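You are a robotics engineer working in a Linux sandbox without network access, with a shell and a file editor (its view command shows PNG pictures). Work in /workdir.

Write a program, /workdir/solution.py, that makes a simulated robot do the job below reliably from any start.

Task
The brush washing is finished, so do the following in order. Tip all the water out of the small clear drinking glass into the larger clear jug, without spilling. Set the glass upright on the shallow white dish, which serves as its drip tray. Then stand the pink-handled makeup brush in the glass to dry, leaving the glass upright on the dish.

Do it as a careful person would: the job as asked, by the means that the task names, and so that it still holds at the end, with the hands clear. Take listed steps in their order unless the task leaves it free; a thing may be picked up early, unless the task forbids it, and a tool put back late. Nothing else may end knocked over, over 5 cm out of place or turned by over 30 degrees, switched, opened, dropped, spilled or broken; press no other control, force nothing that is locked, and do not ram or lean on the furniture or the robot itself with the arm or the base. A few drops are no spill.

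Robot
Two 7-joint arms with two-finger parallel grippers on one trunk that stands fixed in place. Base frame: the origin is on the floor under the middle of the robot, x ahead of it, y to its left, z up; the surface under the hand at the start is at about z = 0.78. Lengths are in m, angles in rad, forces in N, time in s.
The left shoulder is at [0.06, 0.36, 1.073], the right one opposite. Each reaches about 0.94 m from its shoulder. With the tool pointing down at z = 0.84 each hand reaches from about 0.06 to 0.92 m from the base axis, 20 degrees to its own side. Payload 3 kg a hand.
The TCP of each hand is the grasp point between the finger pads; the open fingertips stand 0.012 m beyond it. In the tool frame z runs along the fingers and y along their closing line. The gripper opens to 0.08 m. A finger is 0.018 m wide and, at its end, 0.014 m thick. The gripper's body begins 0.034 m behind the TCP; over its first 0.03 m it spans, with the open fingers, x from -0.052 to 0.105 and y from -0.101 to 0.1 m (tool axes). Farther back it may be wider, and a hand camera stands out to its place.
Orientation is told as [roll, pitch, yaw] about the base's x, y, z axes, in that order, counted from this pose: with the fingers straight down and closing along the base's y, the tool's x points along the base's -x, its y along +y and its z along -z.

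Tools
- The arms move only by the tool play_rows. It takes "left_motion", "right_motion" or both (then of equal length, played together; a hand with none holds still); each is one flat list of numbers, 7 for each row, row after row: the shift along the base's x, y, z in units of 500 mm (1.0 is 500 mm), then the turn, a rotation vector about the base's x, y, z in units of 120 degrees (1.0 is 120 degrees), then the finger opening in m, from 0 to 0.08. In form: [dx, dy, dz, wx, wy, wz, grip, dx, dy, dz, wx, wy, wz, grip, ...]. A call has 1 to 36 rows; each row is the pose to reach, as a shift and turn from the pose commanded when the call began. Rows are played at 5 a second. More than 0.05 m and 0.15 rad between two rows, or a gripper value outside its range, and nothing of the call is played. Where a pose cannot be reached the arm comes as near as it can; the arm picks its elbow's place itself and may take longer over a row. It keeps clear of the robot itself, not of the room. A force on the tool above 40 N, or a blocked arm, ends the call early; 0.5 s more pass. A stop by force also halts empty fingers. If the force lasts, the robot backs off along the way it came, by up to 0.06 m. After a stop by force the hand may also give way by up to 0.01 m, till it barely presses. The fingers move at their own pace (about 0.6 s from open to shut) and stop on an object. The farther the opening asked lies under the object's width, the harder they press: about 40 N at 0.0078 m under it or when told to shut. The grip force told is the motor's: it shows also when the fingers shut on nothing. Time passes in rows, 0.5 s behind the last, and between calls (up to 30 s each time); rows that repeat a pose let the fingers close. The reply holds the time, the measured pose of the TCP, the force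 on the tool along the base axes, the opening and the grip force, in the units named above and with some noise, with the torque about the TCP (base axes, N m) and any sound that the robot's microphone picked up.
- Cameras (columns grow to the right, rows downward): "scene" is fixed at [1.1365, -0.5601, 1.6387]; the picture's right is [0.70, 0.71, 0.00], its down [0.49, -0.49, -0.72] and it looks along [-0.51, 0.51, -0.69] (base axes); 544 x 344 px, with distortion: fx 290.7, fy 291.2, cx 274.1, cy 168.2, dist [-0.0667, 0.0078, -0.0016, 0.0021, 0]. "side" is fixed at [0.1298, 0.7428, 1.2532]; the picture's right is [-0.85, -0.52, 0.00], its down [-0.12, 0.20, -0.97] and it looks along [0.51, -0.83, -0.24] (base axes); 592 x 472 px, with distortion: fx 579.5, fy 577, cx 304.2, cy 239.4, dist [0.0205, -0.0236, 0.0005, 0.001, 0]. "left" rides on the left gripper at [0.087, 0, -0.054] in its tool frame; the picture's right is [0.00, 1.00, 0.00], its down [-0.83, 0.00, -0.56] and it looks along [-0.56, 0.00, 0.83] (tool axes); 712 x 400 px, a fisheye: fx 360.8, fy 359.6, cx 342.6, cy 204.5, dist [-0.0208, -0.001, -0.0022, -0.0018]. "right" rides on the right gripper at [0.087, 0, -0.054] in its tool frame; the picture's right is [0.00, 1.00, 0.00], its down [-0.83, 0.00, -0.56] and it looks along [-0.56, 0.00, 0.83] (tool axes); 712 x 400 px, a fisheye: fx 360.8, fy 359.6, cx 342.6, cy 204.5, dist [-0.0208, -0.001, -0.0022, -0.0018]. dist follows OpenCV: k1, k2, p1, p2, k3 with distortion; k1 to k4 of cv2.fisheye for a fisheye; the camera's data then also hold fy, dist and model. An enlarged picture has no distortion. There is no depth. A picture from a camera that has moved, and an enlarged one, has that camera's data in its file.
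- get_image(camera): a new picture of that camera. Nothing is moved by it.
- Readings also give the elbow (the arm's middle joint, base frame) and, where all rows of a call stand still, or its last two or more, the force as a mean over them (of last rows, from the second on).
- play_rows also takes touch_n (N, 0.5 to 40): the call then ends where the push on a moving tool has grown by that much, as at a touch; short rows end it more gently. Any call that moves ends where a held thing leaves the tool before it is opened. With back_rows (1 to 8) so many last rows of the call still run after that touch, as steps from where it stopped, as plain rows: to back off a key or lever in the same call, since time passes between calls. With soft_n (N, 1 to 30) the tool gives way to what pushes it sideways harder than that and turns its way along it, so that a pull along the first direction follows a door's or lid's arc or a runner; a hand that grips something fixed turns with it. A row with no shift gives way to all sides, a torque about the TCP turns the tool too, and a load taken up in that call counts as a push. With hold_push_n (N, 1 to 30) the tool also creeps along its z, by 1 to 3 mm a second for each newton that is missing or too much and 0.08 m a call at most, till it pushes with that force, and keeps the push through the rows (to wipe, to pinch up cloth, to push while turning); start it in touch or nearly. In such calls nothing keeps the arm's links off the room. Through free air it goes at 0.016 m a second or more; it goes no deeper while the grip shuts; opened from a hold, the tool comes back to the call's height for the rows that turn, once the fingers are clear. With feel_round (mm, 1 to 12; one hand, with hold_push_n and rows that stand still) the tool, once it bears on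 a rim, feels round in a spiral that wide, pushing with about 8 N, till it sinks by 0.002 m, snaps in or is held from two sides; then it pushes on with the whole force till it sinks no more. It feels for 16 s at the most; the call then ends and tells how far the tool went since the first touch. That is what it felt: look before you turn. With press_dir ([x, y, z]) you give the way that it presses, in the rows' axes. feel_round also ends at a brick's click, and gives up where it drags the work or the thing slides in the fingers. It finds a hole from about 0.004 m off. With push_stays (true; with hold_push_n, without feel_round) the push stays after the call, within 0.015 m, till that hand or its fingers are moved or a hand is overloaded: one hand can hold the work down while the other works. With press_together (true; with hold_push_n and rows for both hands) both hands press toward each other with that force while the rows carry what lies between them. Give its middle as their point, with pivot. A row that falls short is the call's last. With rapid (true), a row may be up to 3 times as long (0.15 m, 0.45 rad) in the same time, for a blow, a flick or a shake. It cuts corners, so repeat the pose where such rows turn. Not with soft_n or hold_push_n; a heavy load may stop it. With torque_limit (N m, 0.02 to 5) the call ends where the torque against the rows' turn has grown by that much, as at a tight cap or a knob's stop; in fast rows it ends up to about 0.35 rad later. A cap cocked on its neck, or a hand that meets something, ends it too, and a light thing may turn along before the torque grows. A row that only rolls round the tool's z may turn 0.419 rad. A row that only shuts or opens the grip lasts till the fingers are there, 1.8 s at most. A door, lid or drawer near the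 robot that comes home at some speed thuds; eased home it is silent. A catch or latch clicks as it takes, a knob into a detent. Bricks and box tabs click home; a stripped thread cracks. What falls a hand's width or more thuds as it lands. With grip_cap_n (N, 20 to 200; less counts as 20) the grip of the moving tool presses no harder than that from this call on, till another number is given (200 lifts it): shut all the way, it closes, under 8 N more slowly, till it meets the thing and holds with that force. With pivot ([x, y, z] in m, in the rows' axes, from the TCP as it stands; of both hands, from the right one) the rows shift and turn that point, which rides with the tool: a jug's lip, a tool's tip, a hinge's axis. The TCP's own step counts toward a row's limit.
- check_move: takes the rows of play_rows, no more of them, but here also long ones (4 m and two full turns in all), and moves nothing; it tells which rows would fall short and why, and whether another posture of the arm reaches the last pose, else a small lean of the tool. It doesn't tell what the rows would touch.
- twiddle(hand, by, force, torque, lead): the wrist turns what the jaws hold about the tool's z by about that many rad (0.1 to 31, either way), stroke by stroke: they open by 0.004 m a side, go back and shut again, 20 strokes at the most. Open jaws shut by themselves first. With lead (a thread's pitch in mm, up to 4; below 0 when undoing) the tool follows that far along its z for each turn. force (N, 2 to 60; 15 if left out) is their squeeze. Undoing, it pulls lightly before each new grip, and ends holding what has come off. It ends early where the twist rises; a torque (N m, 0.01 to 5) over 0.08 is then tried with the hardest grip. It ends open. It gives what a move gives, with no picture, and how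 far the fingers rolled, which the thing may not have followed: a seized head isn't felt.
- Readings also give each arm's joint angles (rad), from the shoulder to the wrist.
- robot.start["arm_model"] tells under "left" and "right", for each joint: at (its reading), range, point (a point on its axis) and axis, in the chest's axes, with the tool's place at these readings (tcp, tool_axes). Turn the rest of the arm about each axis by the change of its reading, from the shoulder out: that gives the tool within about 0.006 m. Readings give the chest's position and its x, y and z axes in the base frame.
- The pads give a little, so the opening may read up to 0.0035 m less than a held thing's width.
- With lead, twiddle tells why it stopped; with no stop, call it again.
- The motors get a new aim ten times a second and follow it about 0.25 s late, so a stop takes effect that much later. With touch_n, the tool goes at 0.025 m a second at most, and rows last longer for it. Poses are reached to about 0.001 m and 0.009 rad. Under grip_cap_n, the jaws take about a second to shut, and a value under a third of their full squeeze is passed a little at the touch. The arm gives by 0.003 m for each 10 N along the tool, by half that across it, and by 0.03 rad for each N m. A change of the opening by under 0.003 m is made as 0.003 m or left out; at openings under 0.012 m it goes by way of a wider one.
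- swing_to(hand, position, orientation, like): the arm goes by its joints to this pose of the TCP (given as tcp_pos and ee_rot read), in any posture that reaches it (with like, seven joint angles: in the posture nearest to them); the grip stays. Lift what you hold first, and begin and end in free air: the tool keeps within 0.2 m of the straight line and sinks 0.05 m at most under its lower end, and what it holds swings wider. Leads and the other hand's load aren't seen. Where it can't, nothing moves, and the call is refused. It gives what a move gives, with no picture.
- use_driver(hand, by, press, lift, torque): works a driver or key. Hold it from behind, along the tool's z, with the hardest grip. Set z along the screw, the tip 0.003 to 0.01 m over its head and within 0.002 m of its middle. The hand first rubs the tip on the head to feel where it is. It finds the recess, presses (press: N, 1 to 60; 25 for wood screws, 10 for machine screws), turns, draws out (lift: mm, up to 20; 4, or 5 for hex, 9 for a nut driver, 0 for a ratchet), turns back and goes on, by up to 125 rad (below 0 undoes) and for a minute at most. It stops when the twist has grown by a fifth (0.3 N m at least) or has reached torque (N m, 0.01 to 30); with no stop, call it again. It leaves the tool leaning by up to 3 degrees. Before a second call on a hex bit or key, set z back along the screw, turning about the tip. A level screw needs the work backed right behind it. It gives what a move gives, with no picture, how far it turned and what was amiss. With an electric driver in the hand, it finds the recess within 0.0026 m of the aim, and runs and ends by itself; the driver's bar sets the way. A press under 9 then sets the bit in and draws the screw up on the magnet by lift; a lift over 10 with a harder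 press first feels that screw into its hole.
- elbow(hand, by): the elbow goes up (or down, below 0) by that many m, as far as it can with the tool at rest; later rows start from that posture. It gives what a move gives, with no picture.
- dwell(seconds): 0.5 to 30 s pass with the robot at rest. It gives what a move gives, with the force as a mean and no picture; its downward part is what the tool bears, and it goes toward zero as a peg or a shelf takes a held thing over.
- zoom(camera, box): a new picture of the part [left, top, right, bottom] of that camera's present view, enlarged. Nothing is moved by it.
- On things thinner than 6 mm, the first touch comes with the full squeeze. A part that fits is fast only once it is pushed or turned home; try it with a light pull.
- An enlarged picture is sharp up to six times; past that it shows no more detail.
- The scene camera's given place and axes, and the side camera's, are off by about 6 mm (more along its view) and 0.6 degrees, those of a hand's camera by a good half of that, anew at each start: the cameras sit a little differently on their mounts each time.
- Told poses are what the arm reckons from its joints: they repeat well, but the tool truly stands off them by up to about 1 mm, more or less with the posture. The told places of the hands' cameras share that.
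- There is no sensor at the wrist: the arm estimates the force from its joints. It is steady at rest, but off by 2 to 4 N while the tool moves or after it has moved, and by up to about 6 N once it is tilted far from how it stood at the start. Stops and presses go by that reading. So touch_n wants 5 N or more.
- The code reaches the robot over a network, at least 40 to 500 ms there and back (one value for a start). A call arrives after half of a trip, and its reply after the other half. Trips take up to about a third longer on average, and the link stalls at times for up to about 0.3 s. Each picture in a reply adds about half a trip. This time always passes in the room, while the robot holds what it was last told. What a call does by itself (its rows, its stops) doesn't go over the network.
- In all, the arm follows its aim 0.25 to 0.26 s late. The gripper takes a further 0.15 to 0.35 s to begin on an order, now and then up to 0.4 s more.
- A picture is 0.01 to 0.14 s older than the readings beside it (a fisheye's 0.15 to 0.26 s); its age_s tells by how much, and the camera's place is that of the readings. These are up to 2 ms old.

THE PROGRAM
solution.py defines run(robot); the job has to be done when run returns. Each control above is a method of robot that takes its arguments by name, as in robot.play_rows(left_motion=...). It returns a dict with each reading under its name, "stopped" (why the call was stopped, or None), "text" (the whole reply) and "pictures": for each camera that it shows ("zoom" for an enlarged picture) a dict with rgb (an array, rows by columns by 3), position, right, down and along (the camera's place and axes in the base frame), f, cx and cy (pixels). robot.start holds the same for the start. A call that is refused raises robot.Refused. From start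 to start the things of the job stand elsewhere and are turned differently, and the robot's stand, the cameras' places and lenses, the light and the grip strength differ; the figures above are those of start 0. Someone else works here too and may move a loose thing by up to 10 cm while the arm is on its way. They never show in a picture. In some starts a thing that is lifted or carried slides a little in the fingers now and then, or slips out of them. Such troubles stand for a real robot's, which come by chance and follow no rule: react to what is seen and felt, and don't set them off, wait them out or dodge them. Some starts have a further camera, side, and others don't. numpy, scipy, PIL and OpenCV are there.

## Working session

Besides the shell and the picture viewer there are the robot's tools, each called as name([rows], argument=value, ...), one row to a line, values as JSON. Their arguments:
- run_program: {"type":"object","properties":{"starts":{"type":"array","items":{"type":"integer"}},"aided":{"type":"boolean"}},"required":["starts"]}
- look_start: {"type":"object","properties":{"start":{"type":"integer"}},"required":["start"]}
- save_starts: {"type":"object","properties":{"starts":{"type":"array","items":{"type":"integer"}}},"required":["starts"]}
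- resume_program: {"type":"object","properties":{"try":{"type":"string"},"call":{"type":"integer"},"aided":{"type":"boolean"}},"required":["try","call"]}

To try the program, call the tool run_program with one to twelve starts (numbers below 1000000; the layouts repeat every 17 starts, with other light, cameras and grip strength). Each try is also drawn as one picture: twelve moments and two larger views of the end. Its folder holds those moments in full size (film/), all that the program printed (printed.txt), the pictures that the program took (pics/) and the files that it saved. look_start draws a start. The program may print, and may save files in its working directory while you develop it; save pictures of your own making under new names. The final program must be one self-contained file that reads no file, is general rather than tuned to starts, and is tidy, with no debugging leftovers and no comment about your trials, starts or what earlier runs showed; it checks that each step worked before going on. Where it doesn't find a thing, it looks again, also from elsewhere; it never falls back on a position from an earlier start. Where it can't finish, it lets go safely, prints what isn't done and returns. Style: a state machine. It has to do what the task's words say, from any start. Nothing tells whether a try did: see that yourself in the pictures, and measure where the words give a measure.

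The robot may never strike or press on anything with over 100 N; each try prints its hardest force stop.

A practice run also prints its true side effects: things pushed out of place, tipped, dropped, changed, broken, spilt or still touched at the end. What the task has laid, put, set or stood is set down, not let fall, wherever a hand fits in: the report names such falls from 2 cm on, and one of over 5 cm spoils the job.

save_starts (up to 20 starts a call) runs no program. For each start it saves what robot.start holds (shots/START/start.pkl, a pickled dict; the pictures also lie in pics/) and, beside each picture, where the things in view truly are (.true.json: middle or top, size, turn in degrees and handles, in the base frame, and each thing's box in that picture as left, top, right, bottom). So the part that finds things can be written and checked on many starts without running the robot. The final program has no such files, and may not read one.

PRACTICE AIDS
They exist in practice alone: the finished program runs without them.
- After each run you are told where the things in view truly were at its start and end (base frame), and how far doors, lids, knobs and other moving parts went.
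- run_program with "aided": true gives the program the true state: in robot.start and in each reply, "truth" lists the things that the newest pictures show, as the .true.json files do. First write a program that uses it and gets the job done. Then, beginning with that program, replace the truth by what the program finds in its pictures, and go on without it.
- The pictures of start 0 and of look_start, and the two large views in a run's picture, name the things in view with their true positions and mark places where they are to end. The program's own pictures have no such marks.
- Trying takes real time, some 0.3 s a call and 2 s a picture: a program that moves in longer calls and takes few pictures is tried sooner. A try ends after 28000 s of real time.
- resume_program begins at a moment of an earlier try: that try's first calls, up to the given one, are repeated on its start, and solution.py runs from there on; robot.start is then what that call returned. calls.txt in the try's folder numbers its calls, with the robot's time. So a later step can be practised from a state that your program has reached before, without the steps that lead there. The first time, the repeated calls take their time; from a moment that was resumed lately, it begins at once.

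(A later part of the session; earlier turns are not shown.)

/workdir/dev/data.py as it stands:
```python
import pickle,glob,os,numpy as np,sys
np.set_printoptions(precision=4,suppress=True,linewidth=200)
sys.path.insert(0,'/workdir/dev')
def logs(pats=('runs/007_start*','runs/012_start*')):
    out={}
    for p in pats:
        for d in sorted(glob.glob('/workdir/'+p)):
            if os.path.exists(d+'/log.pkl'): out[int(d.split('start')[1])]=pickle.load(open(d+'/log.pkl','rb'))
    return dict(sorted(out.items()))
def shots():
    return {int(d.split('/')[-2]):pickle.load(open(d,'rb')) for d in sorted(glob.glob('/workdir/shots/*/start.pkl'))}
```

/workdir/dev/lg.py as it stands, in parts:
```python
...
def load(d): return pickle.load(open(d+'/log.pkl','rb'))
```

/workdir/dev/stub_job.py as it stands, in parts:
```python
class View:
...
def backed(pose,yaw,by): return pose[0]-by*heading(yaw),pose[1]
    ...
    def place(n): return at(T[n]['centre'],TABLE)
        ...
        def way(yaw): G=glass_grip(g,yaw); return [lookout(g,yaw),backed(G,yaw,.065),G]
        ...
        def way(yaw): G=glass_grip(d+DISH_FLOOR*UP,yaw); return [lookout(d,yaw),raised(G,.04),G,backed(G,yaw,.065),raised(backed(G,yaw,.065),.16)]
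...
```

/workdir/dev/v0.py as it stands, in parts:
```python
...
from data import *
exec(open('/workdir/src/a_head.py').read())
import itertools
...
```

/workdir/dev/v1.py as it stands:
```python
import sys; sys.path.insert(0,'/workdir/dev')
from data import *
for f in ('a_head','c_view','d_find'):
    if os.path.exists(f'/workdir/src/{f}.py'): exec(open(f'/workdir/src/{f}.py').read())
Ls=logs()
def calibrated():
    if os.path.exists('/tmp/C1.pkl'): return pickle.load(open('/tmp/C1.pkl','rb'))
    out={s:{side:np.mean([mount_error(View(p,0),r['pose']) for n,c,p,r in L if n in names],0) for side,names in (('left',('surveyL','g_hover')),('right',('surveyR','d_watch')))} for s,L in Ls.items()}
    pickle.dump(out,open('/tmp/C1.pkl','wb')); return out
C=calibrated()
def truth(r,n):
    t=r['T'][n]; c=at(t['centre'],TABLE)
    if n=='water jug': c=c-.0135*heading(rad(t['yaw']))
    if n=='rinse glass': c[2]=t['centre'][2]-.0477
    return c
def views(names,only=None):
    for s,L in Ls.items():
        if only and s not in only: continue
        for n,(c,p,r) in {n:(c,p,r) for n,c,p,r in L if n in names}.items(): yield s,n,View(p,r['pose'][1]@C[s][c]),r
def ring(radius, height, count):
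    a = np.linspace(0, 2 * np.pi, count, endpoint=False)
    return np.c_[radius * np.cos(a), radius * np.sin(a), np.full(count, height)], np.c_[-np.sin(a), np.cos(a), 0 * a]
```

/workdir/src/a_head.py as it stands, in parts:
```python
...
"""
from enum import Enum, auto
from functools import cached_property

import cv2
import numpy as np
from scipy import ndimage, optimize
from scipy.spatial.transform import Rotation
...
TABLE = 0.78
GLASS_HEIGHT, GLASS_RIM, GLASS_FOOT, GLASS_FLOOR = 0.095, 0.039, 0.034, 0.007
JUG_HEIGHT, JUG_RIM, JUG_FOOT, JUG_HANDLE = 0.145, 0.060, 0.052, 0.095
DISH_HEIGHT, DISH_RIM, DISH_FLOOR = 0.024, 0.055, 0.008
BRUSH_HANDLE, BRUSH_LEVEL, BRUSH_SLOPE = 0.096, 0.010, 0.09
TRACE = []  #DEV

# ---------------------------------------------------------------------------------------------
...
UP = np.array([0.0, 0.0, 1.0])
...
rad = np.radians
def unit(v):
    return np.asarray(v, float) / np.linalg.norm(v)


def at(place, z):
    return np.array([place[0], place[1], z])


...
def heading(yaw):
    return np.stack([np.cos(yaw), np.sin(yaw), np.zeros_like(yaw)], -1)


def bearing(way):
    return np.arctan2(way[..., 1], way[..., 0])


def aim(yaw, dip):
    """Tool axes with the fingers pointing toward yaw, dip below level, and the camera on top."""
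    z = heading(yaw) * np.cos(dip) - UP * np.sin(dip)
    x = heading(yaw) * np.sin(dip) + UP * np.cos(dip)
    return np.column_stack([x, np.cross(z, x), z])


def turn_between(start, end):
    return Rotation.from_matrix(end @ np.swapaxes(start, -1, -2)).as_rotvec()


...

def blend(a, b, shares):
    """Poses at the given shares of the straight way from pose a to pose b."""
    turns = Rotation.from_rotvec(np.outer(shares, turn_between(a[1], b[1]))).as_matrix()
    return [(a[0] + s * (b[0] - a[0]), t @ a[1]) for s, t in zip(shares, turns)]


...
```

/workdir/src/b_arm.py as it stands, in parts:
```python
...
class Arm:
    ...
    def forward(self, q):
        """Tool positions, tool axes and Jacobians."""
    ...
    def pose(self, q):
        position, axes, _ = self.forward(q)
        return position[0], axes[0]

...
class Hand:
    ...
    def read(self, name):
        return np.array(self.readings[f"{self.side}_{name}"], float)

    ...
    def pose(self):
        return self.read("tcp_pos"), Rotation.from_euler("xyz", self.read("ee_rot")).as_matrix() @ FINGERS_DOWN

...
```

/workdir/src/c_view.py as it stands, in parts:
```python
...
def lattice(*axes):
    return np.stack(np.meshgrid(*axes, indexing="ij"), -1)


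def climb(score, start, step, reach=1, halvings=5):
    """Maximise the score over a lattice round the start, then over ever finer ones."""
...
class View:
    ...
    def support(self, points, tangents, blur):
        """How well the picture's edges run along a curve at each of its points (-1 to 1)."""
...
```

View /tmp/a.png

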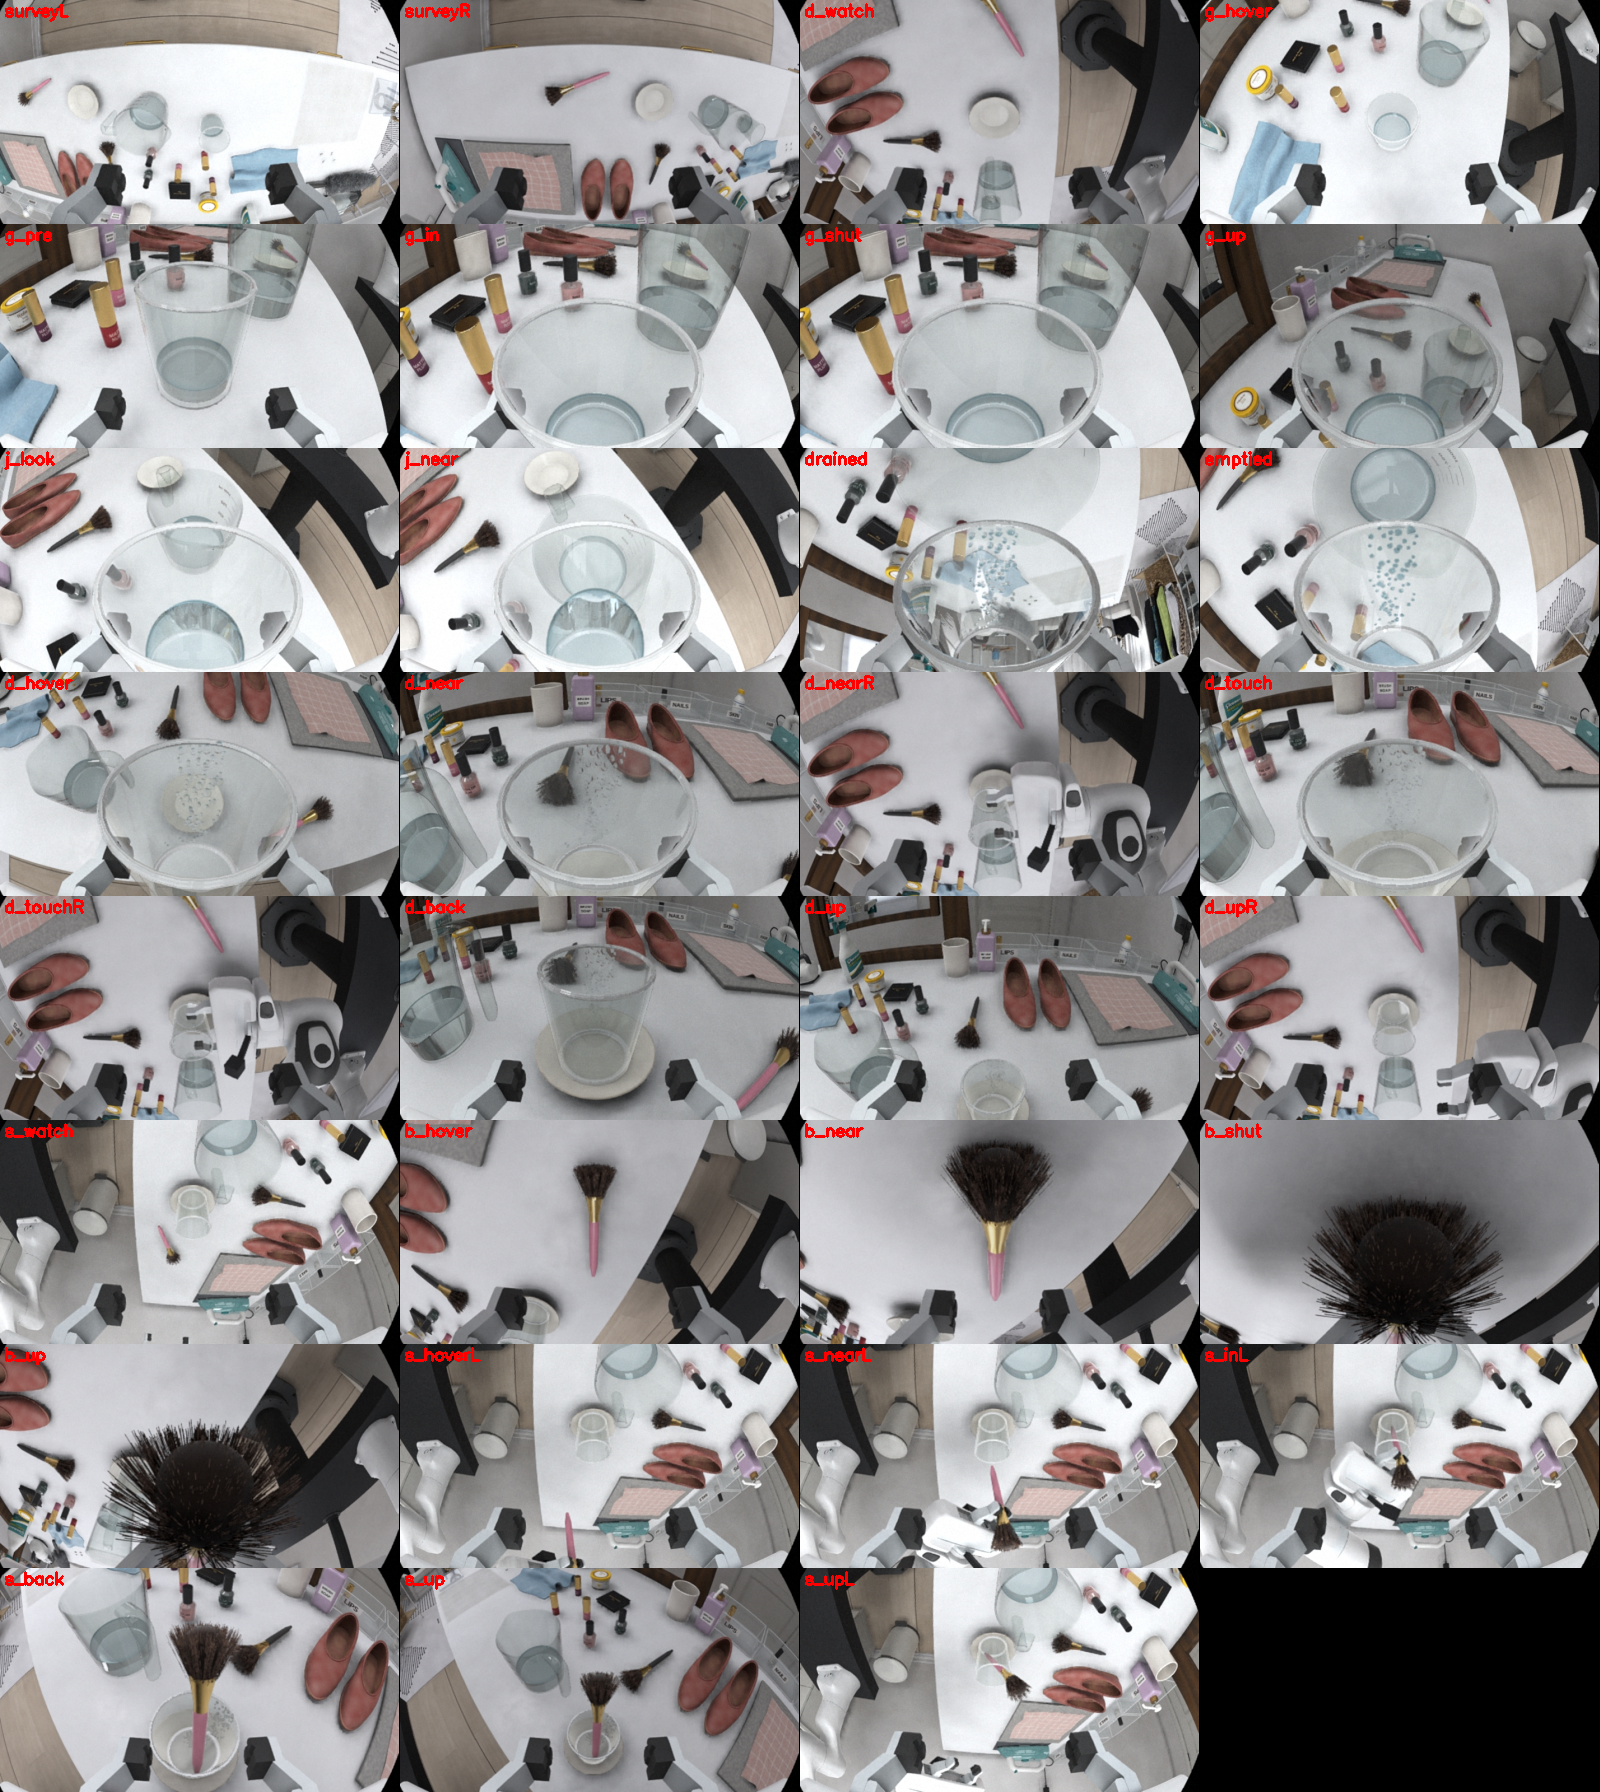

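```bash
cd /workdir && cat dev/t_slip.py; for d in runs/008_start5 runs/009_start5 runs/010_start5 runs/011_start5; do echo == $d; cat $d/calls.txt | tail -6 | cut -c1-200; cut -c1-260 $d/printed.txt | head -14; done; python - <<'E'
import json,glob
for s in (6,1009,12,50026,9,43):
    t=json.load(open(glob.glob(f'/workdir/shots/{s}/pics/*scene.true.json')[0]))
    t=t if isinstance(t,list) else t.get('things',t)
    print(s,[(x['name'],x['centre']) for x in t if x['name'] in ('rinse glass','water jug','trinket dish')])
E
```

```text
class View:
    def __init__(s,p,shift): s.p=p
import pickle
def run(robot):
    if 'arm_model' not in robot.start: robot.start['arm_model']=MODEL
    rd=dict(robot.start); L,R=Hand(robot,'left',rd),Hand(robot,'right',rd); L.other,R.other=R,L
    L.fingers(.065); out=[f"{L.width} {L.read('grip_force')}"]
    try: L.glide(raised(L.pose,.19),step=.01)
    except Setback as e: out.append(str(e))
    t=[t for t in rd['truth'] if t['name']=='rinse glass'][0]; p,Q=L.pose
    out.append(f"{rd['time']} z {p[2]:.3f} w {L.width} f {L.read('grip_force')} F {L.read('ft_force')} in {np.round(Q.T@(np.array(t['centre'])-p),4)} tilt {t['tilt']} yaw {t['yaw']} {rd['stopped']}")
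    L.look()
    open('dbg.txt','w').write('\n'.join(out))
== runs/008_start5
13 16.7 s play_rows
14 16.8 s get_image
15 18.8 s play_rows
16 18.8 s get_image
17 19.9 s play_rows
18 21.9 s play_rows
before 0.0708 32.3
full 0.0708 32.1
the left hand was stopped: stopped in row 8 (left hand): the held thing left the tool; the commanded pose is now the measured one
21.9 [0.7594 0.378  1.0194] 0.0073 0.1 ['time: 21.9', 'heard: thud', 'stopped in row 8 (left hand): the held thing left the tool; the commanded pose is now the measured one']
== runs/009_start5
13 16.7 s play_rows
14 16.8 s get_image
15 18.8 s play_rows
16 18.8 s get_image
17 23.2 s play_rows
18 23.3 s get_image
the left hand was stopped: stopped in row 20 (left hand): the held thing left the tool; the commanded pose is now the measured one
23.2 [0.7598 0.3777 0.9584] 0.0645 0.1 ['time: 23.2', 'stopped in row 20 (left hand): the held thing left the tool; the commanded pose is now the measured one']
== runs/010_start5
21 23.9 s play_rows
22 24.9 s play_rows
23 25.9 s play_rows
24 26.9 s play_rows
25 27.9 s play_rows
26 29.3 s play_rows
== runs/011_start5
12 13.5 s get_image
13 16.7 s play_rows
14 16.8 s get_image
15 18.8 s play_rows
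16 21.9 s play_rows
17 22.0 s get_image
6 [('rinse glass', [0.681, 0.251, 0.828]), ('water jug', [0.699, 0.022, 0.852]), ('trinket dish', [0.633, -0.175, 0.792])]
1009 [('rinse glass', [0.681, 0.251, 0.828]), ('water jug', [0.699, 0.022, 0.852]), ('trinket dish', [0.633, -0.175, 0.792])]
12 [('rinse glass', [0.662, 0.286, 0.828]), ('water jug', [0.696, 0.09, 0.852]), ('trinket dish', [0.74, -0.12, 0.792])]
50026 [('rinse glass', [0.662, 0.286, 0.828]), ('water jug', [0.696, 0.09, 0.852]), ('trinket dish', [0.74, -0.12, 0.792])]
9 [('rinse glass', [0.518, 0.459, 0.828]), ('water jug', [0.359, 0.127, 0.852]), ('trinket dish', [0.353, -0.261, 0.792])]
43 [('rinse glass', [0.518, 0.459, 0.828]), ('water jug', [0.359, 0.127, 0.852]), ('trinket dish', [0.353, -0.261, 0.792])]
```

```bash
cd /workdir && for d in runs/009_start5 runs/010_start5 runs/011_start5; do echo == $d; cat $d/dbg.txt 2>/dev/null| cut -c1-260 | head -14;  cut -c1-260 $d/printed.txt | head -14; done; grep -n -A3 "g_shut" runs/012_start20/dbg.txt | cut -c1-250; tail -3 runs/012_start20/calls.txt
```

```text
== runs/009_start5
the left hand was stopped: stopped in row 20 (left hand): the held thing left the tool; the commanded pose is now the measured one
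23.2 [0.7598 0.3777 0.9584] 0.0645 0.1 ['time: 23.2', 'stopped in row 20 (left hand): the held thing left the tool; the commanded pose is now the measured one']
== runs/010_start5
19.9 z 0.845 w 0.0708 f 31.7 F [ 1.8  1.  -4. ] in [-0.0063 -0.0002  0.0051] tilt 0 yaw 67.0 None
20.9 z 0.854 w 0.0708 f 32.4 F [ 3.4  1.3 -3. ] in [-0.007   0.      0.0053] tilt 0 yaw 67.0 None
21.9 z 0.865 w 0.0708 f 31.8 F [ 1.2  2.2 -3. ] in [-0.0066  0.0002  0.0053] tilt 0 yaw 67.0 None
22.9 z 0.875 w 0.0708 f 32.1 F [ 1.1  1.7 -3.5] in [-0.0071  0.0005  0.0053] tilt 0 yaw 67.0 None
23.9 z 0.884 w 0.0708 f 31.7 F [ 1.1  2.  -4.6] in [-0.0061 -0.0001  0.0057] tilt 0 yaw 67.0 None
24.9 z 0.894 w 0.0708 f 32.3 F [ 1.6  3.3 -4.6] in [-0.0071 -0.0006  0.0056] tilt 0 yaw 67.0 None
25.9 z 0.905 w 0.0708 f 32.3 F [ 2.7  3.8 -4. ] in [-0.0063 -0.0004  0.0053] tilt 0 yaw 67.0 None
26.9 z 0.914 w 0.0708 f 31.7 F [ 3.2  2.6 -4.3] in [-0.007  -0.0001  0.0052] tilt 0 yaw 67.0 None
27.9 z 0.924 w 0.0708 f 32.3 F [ 1.6  1.2 -3.8] in [-0.007  -0.0003  0.0051] tilt 0 yaw 67.0 None
29.3 z 0.934 w 0.0095 f 0.1 F [ 1.7  1.4 -0.7] in [-0.1031  0.0256  0.0316] tilt 3 yaw 13.0 stopped in row 2 (left hand): the held thing left the tool; the commanded pose is now the measured one
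== runs/011_start5
0.0711 19.4
the left hand was stopped: stopped in row 13 (left hand): the held thing left the tool; the commanded pose is now the measured one
21.9 z 0.979 w 0.0616 f 0.1 F [ 0.9  2.2 -1.1] in [-0.1647  0.0851 -0.0165] tilt 87 yaw -9.0 stopped in row 13 (left hand): the held thing left the tool; the commanded pose is now the measured one
11:g_shut t 20.1 [0.6466 0.2874 0.8344] w 0.0736 F [-1.5  0.5 -1.5] q [-0.105  0.602  0.003  2.279  2.309  1.312  0.195] None
12-   inhand rinse glass [-0.0059 -0.0003  0.006 ] tilt 0 yaw -88.0 [0.651, 0.284, 0.828]
13-SETBACK the left hand was stopped: stopped in row 6 (left hand): the held thing left the tool; the commanded pose is now the measured one
15 20.1 s play_rows
16 20.3 s get_image
17 22.3 s play_rows
```

View /workdir/runs/012_start20/film.png

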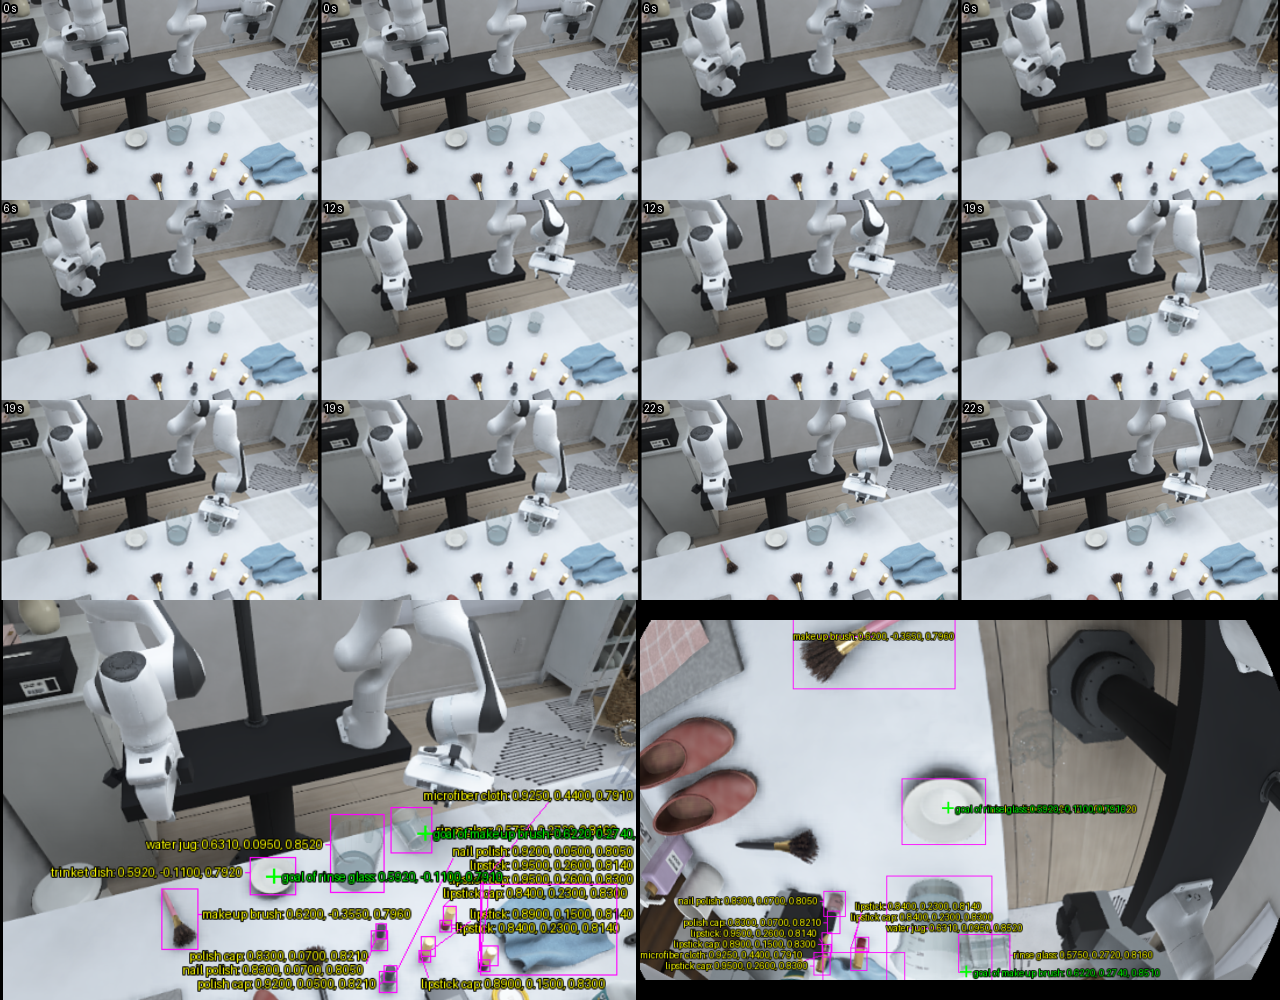

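```bash
cd /workdir && cp -r src /tmp/src_before && python - <<'E'
import re
p='src/a_head.py'; s=open(p).read()
s=s.replace("""from enum import Enum, auto
from functools import cached_property
""","""from collections import Counter
from enum import Enum, auto
from functools import cached_property
from typing import NamedTuple
""").replace("from scipy import ndimage, optimize","from scipy import ndimage")
s=s.replace("BRUSH_HANDLE, BRUSH_LEVEL, BRUSH_SLOPE = 0.096, 0.010, 0.09\nTRACE = []  #DEV\n","BRUSH_LENGTH, BRUSH_HANDLE, BRUSH_LEVEL, BRUSH_SLOPE = 0.173, 0.096, 0.010, 0.09\n")
s=s.replace('''def turn_between(''','''def dip_of(axes):
    return np.arctan2(-axes[2, 2], axes[2, 0])


def turn_between(''')
s=s.replace('''def blend(''','''def backed(pose, by):
    return pose[0] - by * pose[1][:, 2], pose[1]


def blend(''')
s=s.rstrip('\n')+'''


class Hold(NamedTuple):
    """How a long thing sits in the fingers: its base (tool frame), and the hand's dip when it is upright."""
    base: np.ndarray
    dip: float
    length: float
    radius: float

    @classmethod
    def of(cls, tool, base, up, length, radius):
        up = up @ tool[1]
        return cls((base - tool[0]) @ tool[1], np.arctan2(-up[2], up[0]), length, radius)

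    @property
    def up(self):
        return np.array([np.cos(self.dip), 0, -np.sin(self.dip)])

    @property
    def balls(self):
        along = np.linspace(self.radius, self.length - self.radius, 4)[:, None]
        return np.c_[self.base + along * self.up, np.full(4, self.radius)]

    def tool(self, base, yaw, lean):
        """Tool pose that has the thing's base at a place, leaning toward yaw."""
        axes = aim(yaw, self.dip + lean)
        return base - axes @ self.base, axes


'''
open(p,'w').write(s)
E
cat > src/d_find.py <<'E'
# ---------------------------------------------------------------------------------------------
# Finding things
# ---------------------------------------------------------------------------------------------

class Sighting(NamedTuple):
    """The best fit of a thing to a picture. From a clarity of one on, nothing else fits so well."""
    clarity: float = 0.0
    place: np.ndarray = None
    way: np.ndarray = None


def circle(count):
    """Radial and tangential directions of a level circle."""
    radial = heading(np.linspace(0, 2 * np.pi, count, endpoint=False))
    return radial, np.cross(UP, radial)


def pitched(angles):
    return Rotation.from_rotvec(np.outer(angles, [0, 1, 0])).as_matrix()


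class Outline:
    """Edges of a round thing: rings (weight, radius, possible heights), maybe a wall (foot, rim, height)."""

    def __init__(self, clear_score, rings, wall=None):
        self.clear_score, self.rings, self.wall = clear_score, rings, wall

    def clarity(self, view, feet, blur, count=48, axes=np.eye(3)):
        """How well the picture shows the thing with its foot at each of the places."""
        turn = np.swapaxes(axes, -1, -2)
        radial, tangents = circle(count)
        weights, supports = [], []
        for weight, radius, *heights in self.rings:
            rings = [feet[:, None] + (radius * radial + z * UP) @ turn for z in heights]
            supports.append(np.max([view.support(r, tangents @ turn, blur).mean(1) for r in rings], 0))
            weights.append(weight)
        if self.wall:
            points, rise = self.sides(view, feet, count // 4)
            supports.append((view.support(points, rise, blur) * rise[..., 2]).mean(1))
            weights.append(0.5)
        return np.average(supports, 0, weights) / self.clear_score

    def sides(self, view, feet, count):
        """Points and directions of the two lines where the view grazes the wall."""
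        foot, rim, height = self.wall
        eye = view.position - feet
        graze = (foot + (rim - foot) * eye[:, 2] / height) / np.hypot(eye[:, 0], eye[:, 1])
        radial = heading(bearing(eye)[:, None] + np.arccos(np.minimum(graze, 1))[:, None] * [-1, 1])
        radial = np.repeat(radial, count, 1)
        rise = (rim - foot) * radial + height * UP
        shares = np.tile(np.linspace(0.15, 0.95, count), 2)[:, None]
        return feet[:, None] + foot * radial + shares * rise, rise / height * (graze < 0.9)[:, None, None]

    def find(self, view, around, reach):
        """Look for the thing, upright on the table, with its foot within reach of a place."""
        step = np.linalg.norm(view.position - around) / 110
        span = np.arange(-reach, reach, step)
        feet = around + lattice(span, span, [0.0])[:, :, 0]
        scores = self.clarity(view, feet.reshape(-1, 3), 2, 16).reshape(feet.shape[:2])
        peaks = ndimage.maximum_filter(scores, 5) == scores
        feet, scores = feet[peaks], scores[peaks]
        on_table = view.at(view.bare, feet[:, None] + 0.085 * circle(24)[0]).mean(1) > 0.2
        fits = [climb(lambda trials: self.clarity(view, trials, 1.2), foot, step / 2, (2, 2, 0), 3)
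                for foot in feet[on_table][np.argsort(-scores[on_table])[:4]]]
        foot, clarity = max(fits, key=lambda fit: fit[1], default=(around, 0.0))
        return Sighting(clarity, foot)

    def strike(self, view, foot):
        """Rub out the thing's edges, so that they aren't taken for those of another."""
        radial = heading(np.linspace(0, 2 * np.pi, 49))
        for _, radius, *heights in self.rings:
            for z in heights:
                view.strike(foot + radius * radial + z * UP)
        if self.wall:
            for side in np.split(self.sides(view, foot[None], 8)[0][0], 2):
                view.strike(side)


GLASS_WALL = (GLASS_FOOT, GLASS_RIM, GLASS_HEIGHT)
FULL_GLASS = Outline(0.43, [(1.3, 0.0385, 0.094), (0.4, 0.032, 0.021, 0.024, 0.027), (0.4, 0.033, 0.004)], GLASS_WALL)
EMPTY_GLASS = Outline(0.40, [(1.3, 0.0385, 0.094), (0.3, 0.032, 0.002)], GLASS_WALL)
HELD_GLASS = Outline(0.10, [(1, 0.0364, 0.095), (0.7, 0.0305, 0.006)])
JUG = Outline(0.39, [(1, 0.0585, 0.145), (0.7, 0.050, 0.033, 0.038, 0.043, 0.048), (0.7, 0.0515, 0.007)],
              (JUG_FOOT, JUG_RIM, JUG_HEIGHT))
DISH = Outline(0.48, [(2, 0.0535, 0.023), (0.7, 0.030, 0.009)])


def find_handle(views, jug):
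    """Place of the upright bar of the jug's handle, or None if the pictures leave it in doubt."""
    bars = jug + JUG_HANDLE * circle(72)[0]
    scores = 0
    for view in views:
        across = np.cross(UP, heading(bearing(bars - view.position)))
        for side in (-0.007, 0.007):
            points = (bars + side * across)[:, None] + np.linspace(0.035, 0.12, 12)[:, None] * UP
            scores = scores + view.support(points, UP, 1.2).mean(1)
        arm = jug + (bars - jug)[:, None] * np.linspace(0.7, 0.95, 6)[:, None] + 0.135 * UP
        scores = scores + view.support(arm, (bars - jug)[:, None] / JUG_HANDLE, 3).mean(1) * 2
    best = int(np.argmax(scores))
    rival = np.roll(scores, -best)[6:-5].max()
    return bars[best] if scores[best] > 1.4 * rival else None


def find_held_glass(view, tool, hold):
    """How the glass sits now, since it may slide and pitch between the pads; None if it isn't seen."""
    def poses(trials):
        axes = pitched(np.pi / 2 + trials[:, 3])
        return trials[:, :3] - GLASS_HEIGHT * axes[..., 2], axes

    def score(trials, blur):
        feet, axes = poses(trials)
        return HELD_GLASS.clarity(view, tool[0] + feet @ tool[1].T, blur, 64, tool[1] @ axes)

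    start = np.r_[hold.base + GLASS_HEIGHT * hold.up, hold.dip]
    fit, _ = climb(lambda trials: score(trials, 5), start, (0.002, 0.002, 0.002, 0.06), (7, 1, 7, 3), 2)
    fit, clarity = climb(lambda trials: score(trials, 3), fit, (0.0007, 0.0005, 0.0007, 0.015), 2, 2)
    return hold._replace(base=poses(fit[None])[0][0], dip=fit[3]) if clarity > 1 else None


def water_tint(view, tool, hold):
    """How blue the front of the held glass's floor looks, where water gathers as it leans forward."""
    spots = lattice(np.linspace(0.008, 0.022, 6), np.linspace(-0.014, 0.014, 9), [GLASS_FLOOR]).reshape(-1, 3)
    spots = hold.base + (spots * [-1, 1, 1]) @ pitched(np.pi / 2 + hold.dip)[0].T
    redness, blueness, _ = view.at(view.colours, tool[0] + spots @ tool[1].T).T
    return float(np.median(blueness - redness))


def find_clutter(views):
    """Places of the coloured or dark things that stand on the table."""
    spots = lattice(np.arange(0.2, 1.1, 0.005), np.arange(-0.75, 0.75, 0.005), [TABLE + 0.015])[:, :, 0]
    seen, plain, bare = np.zeros((3, *spots.shape[:2]), bool)
    for view in views:
        redness, blueness, lightness = np.moveaxis(view.at(view.colours, spots), 2, 0)
        shown = view.at(view.lit, spots) > 0.99
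        seen |= shown
        plain |= shown & (redness < 0.2) & (blueness > -0.25) & (lightness > -0.8)
        bare |= view.at(view.bare, spots) > 0.99
    behind_edge = np.cumsum(bare, 0) > 10
    return np.unique(np.round(spots[seen & ~plain & behind_edge][:, :2] / 0.02), axis=0) * 0.02


def brush_score(view, tips, ways, head_weight=0.5):
    """How well the picture shows the brush with the tip of its handle there and its bristles that way."""
    across = np.cross(ways, tips - view.position)
    across /= np.linalg.norm(across, axis=1, keepdims=True) + 1e-9

    def mean(image, along, aside):
        spots = lattice(along, aside).reshape(-1, 2)
        points = tips[:, None] + spots[:, :1] * ways[:, None] + spots[:, 1:] * across[:, None]
        return view.at(image, points).mean(1)

    handle = 0.002 + (BRUSH_HANDLE - 0.004) * np.linspace(0, 1, 24) ** 1.5
    past = np.linspace(0, 0.02, 6)
    pink = mean(view.pink, handle, [-0.003, 0, 0.003]) - mean(view.pink, handle[::2], [-0.012, 0.012])
    pink -= 0.7 * mean(view.pink, np.r_[-past, BRUSH_HANDLE + past], [0.0])
    head = mean(view.dark, BRUSH_HANDLE + np.linspace(0.04, 0.07, 4), [-0.008, 0, 0.008])
    return pink * (1 + head_weight * head)


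def find_lying_brush(view, around, reach):
    """Look for the brush on the table: the middle of its pink handle and the way to its bristles."""
    def score(trials):
        ways = heading(trials[:, 3]) + BRUSH_SLOPE * UP
        return brush_score(view, trials[:, :3] - BRUSH_HANDLE / 2 * ways, ways)

    span = np.arange(-reach, reach, 0.004)
    middles = at(around, TABLE + BRUSH_LEVEL) + lattice(span, span, [0.0]).reshape(-1, 3)
    middles = middles[np.argsort(-view.at(view.pink, middles[:, None])[:, 0])[:600]]
    yaws = rad(np.arange(0, 360, 7.5))
    trials = np.c_[np.repeat(middles, len(yaws), 0), np.tile(yaws, len(middles))]
    fit, value = climb(score, trials[np.argmax(score(trials))], (0.002, 0.002, 0, 0.04), (2, 2, 0, 2), 3)
    return Sighting(value / 0.75, fit[:3], unit(heading(fit[3]) + BRUSH_SLOPE * UP))


def find_held_brush(view, tool, hold):
    """How the brush sits now, since it may slide and pitch between the pads; None if it isn't seen."""
    def lines(trials):
        turns = pitched(trials[:, 2])
        ways = turns @ hold.up
        return turns @ hold.base + trials[:, :1] * ways + trials[:, 1:2] * np.cross(ways, [0, 1, 0]), ways

    def score(trials):
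        tips, ways = lines(trials)
        return brush_score(view, tool[0] + tips @ tool[1].T, ways @ tool[1].T, 0)

    fit, value = climb(score, np.zeros(3), (0.003, 0.003, 0.05), (10, 4, 10), 3)
    return hold._replace(base=lines(fit[None])[0][0], dip=hold.dip + fit[2]) if value > 0.4 else None


def brush_stands(views, glass):
    """Whether the pictures show the brush standing in the glass."""
    def score(trials):
        ways = np.c_[trials[:, 2:], np.ones(len(trials))]
        ways /= np.linalg.norm(ways, axis=1, keepdims=True)
        tips = glass + np.c_[trials[:, :2], np.full(len(trials), GLASS_FLOOR)]
        mouths = trials[:, :2] + (GLASS_HEIGHT - GLASS_FLOOR) * trials[:, 2:]
        inside = np.maximum(np.hypot(*trials[:, :2].T), np.hypot(*mouths.T)) < GLASS_RIM + 0.003
        return inside * np.min([brush_score(view, tips, ways) for view in views], 0)

    return climb(score, np.zeros(4), (0.008, 0.008, 0.12, 0.12), (4, 4, 6, 6), 3)[1] > 0.15


E
cat > /tmp/t1.py <<'E'
exec(open('/workdir/dev/v1.py').read())
H0=Hold.of((np.array([-.0055,0,.055]),aim(0.,rad(4.5))),np.zeros(3),UP,GLASS_HEIGHT,GLASS_RIM)
for name in ('g_in','j_near','emptied','d_hover'):
    T=[];E=[]
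    for s,n,v,r in views([name]):
        h=find_held_glass(v,r['pose'],H0)
        if h is None: print(name,s,'none'); continue
        T.append(water_tint(v,r['pose'],h))
        c=r['pose'][0]+r['pose'][1]@(h.base+.0477*h.up); e=(c-r['T']['rinse glass']['centre'])@r['pose'][1]
        rim=h.base+GLASS_HEIGHT*h.up-(H0.base+GLASS_HEIGHT*H0.up)
        E.append(np.r_[e*1e3,np.degrees(dip_of(r['pose'][1])-h.dip)-r['T']['rinse glass']['tilt'],rim*1e3])
    E=np.array(E); print(name,np.round(T,2)); print('  mean',E.mean(0).round(1),'sd',E.std(0).round(1),'max',np.abs(E).max(0).round(1))
E
export OMP_NUM_THREADS=1 OPENBLAS_NUM_THREADS=1; timeout 400 python /tmp/t1.py
```

```text
g_in [0.06 0.07 0.05 0.06 0.08 0.04 0.06 0.09 0.05 0.06 0.09 0.01 0.06 0.11 0.06 0.04 0.06 0.07 0.08 0.04 0.05]
  mean [-1.1  0.4  1.9 -1.  -0.7  0.2  0.8] sd [1.9 0.6 1.3 1.5 2.  0.8 0.8] max [3.7 1.9 7.3 7.2 3.7 1.8 2.4]
j_near [0.07 0.06 0.07 0.08 0.06 0.06 0.08 0.09 0.06 0.08 0.06 0.08 0.1  0.07 0.04 0.07 0.07 0.07 0.05]
  mean [ 0.9  0.  -0.4  1.4  1.2  0.   0.7] sd [1.6 0.5 0.9 0.9 2.  0.4 2.1] max [3.2 1.  2.4 3.6 7.  1.  5.7]
emptied [ 0.01  0.01  0.01  0.01  0.01  0.01  0.01  0.01  0.01  0.01  0.    0.01 -0.   -0.01  0.    0.    0.01  0.    0.  ]
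  mean [1.4 1.  0.1 0.  1.3 1.1 0.1] sd [0.8 0.6 1.  0.8 1.6 0.6 2.1] max [3.1 2.1 3.2 1.6 6.9 2.3 5.7]
d_hover [-0.08 -0.08 -0.07 -0.05 -0.09  0.    0.02  0.02 -0.   -0.05 -0.09  0.01 -0.01 -0.07 -0.08 -0.07 -0.06 -0.09 -0.01]
  mean [-1.3  0.3  0.4  0.9 -0.7  0.2  2. ] sd [1.4 0.7 1.2 1.5 1.6 0.6 2.5] max [3.3 2.2 2.4 3.3 3.3 1.6 8. ]
```

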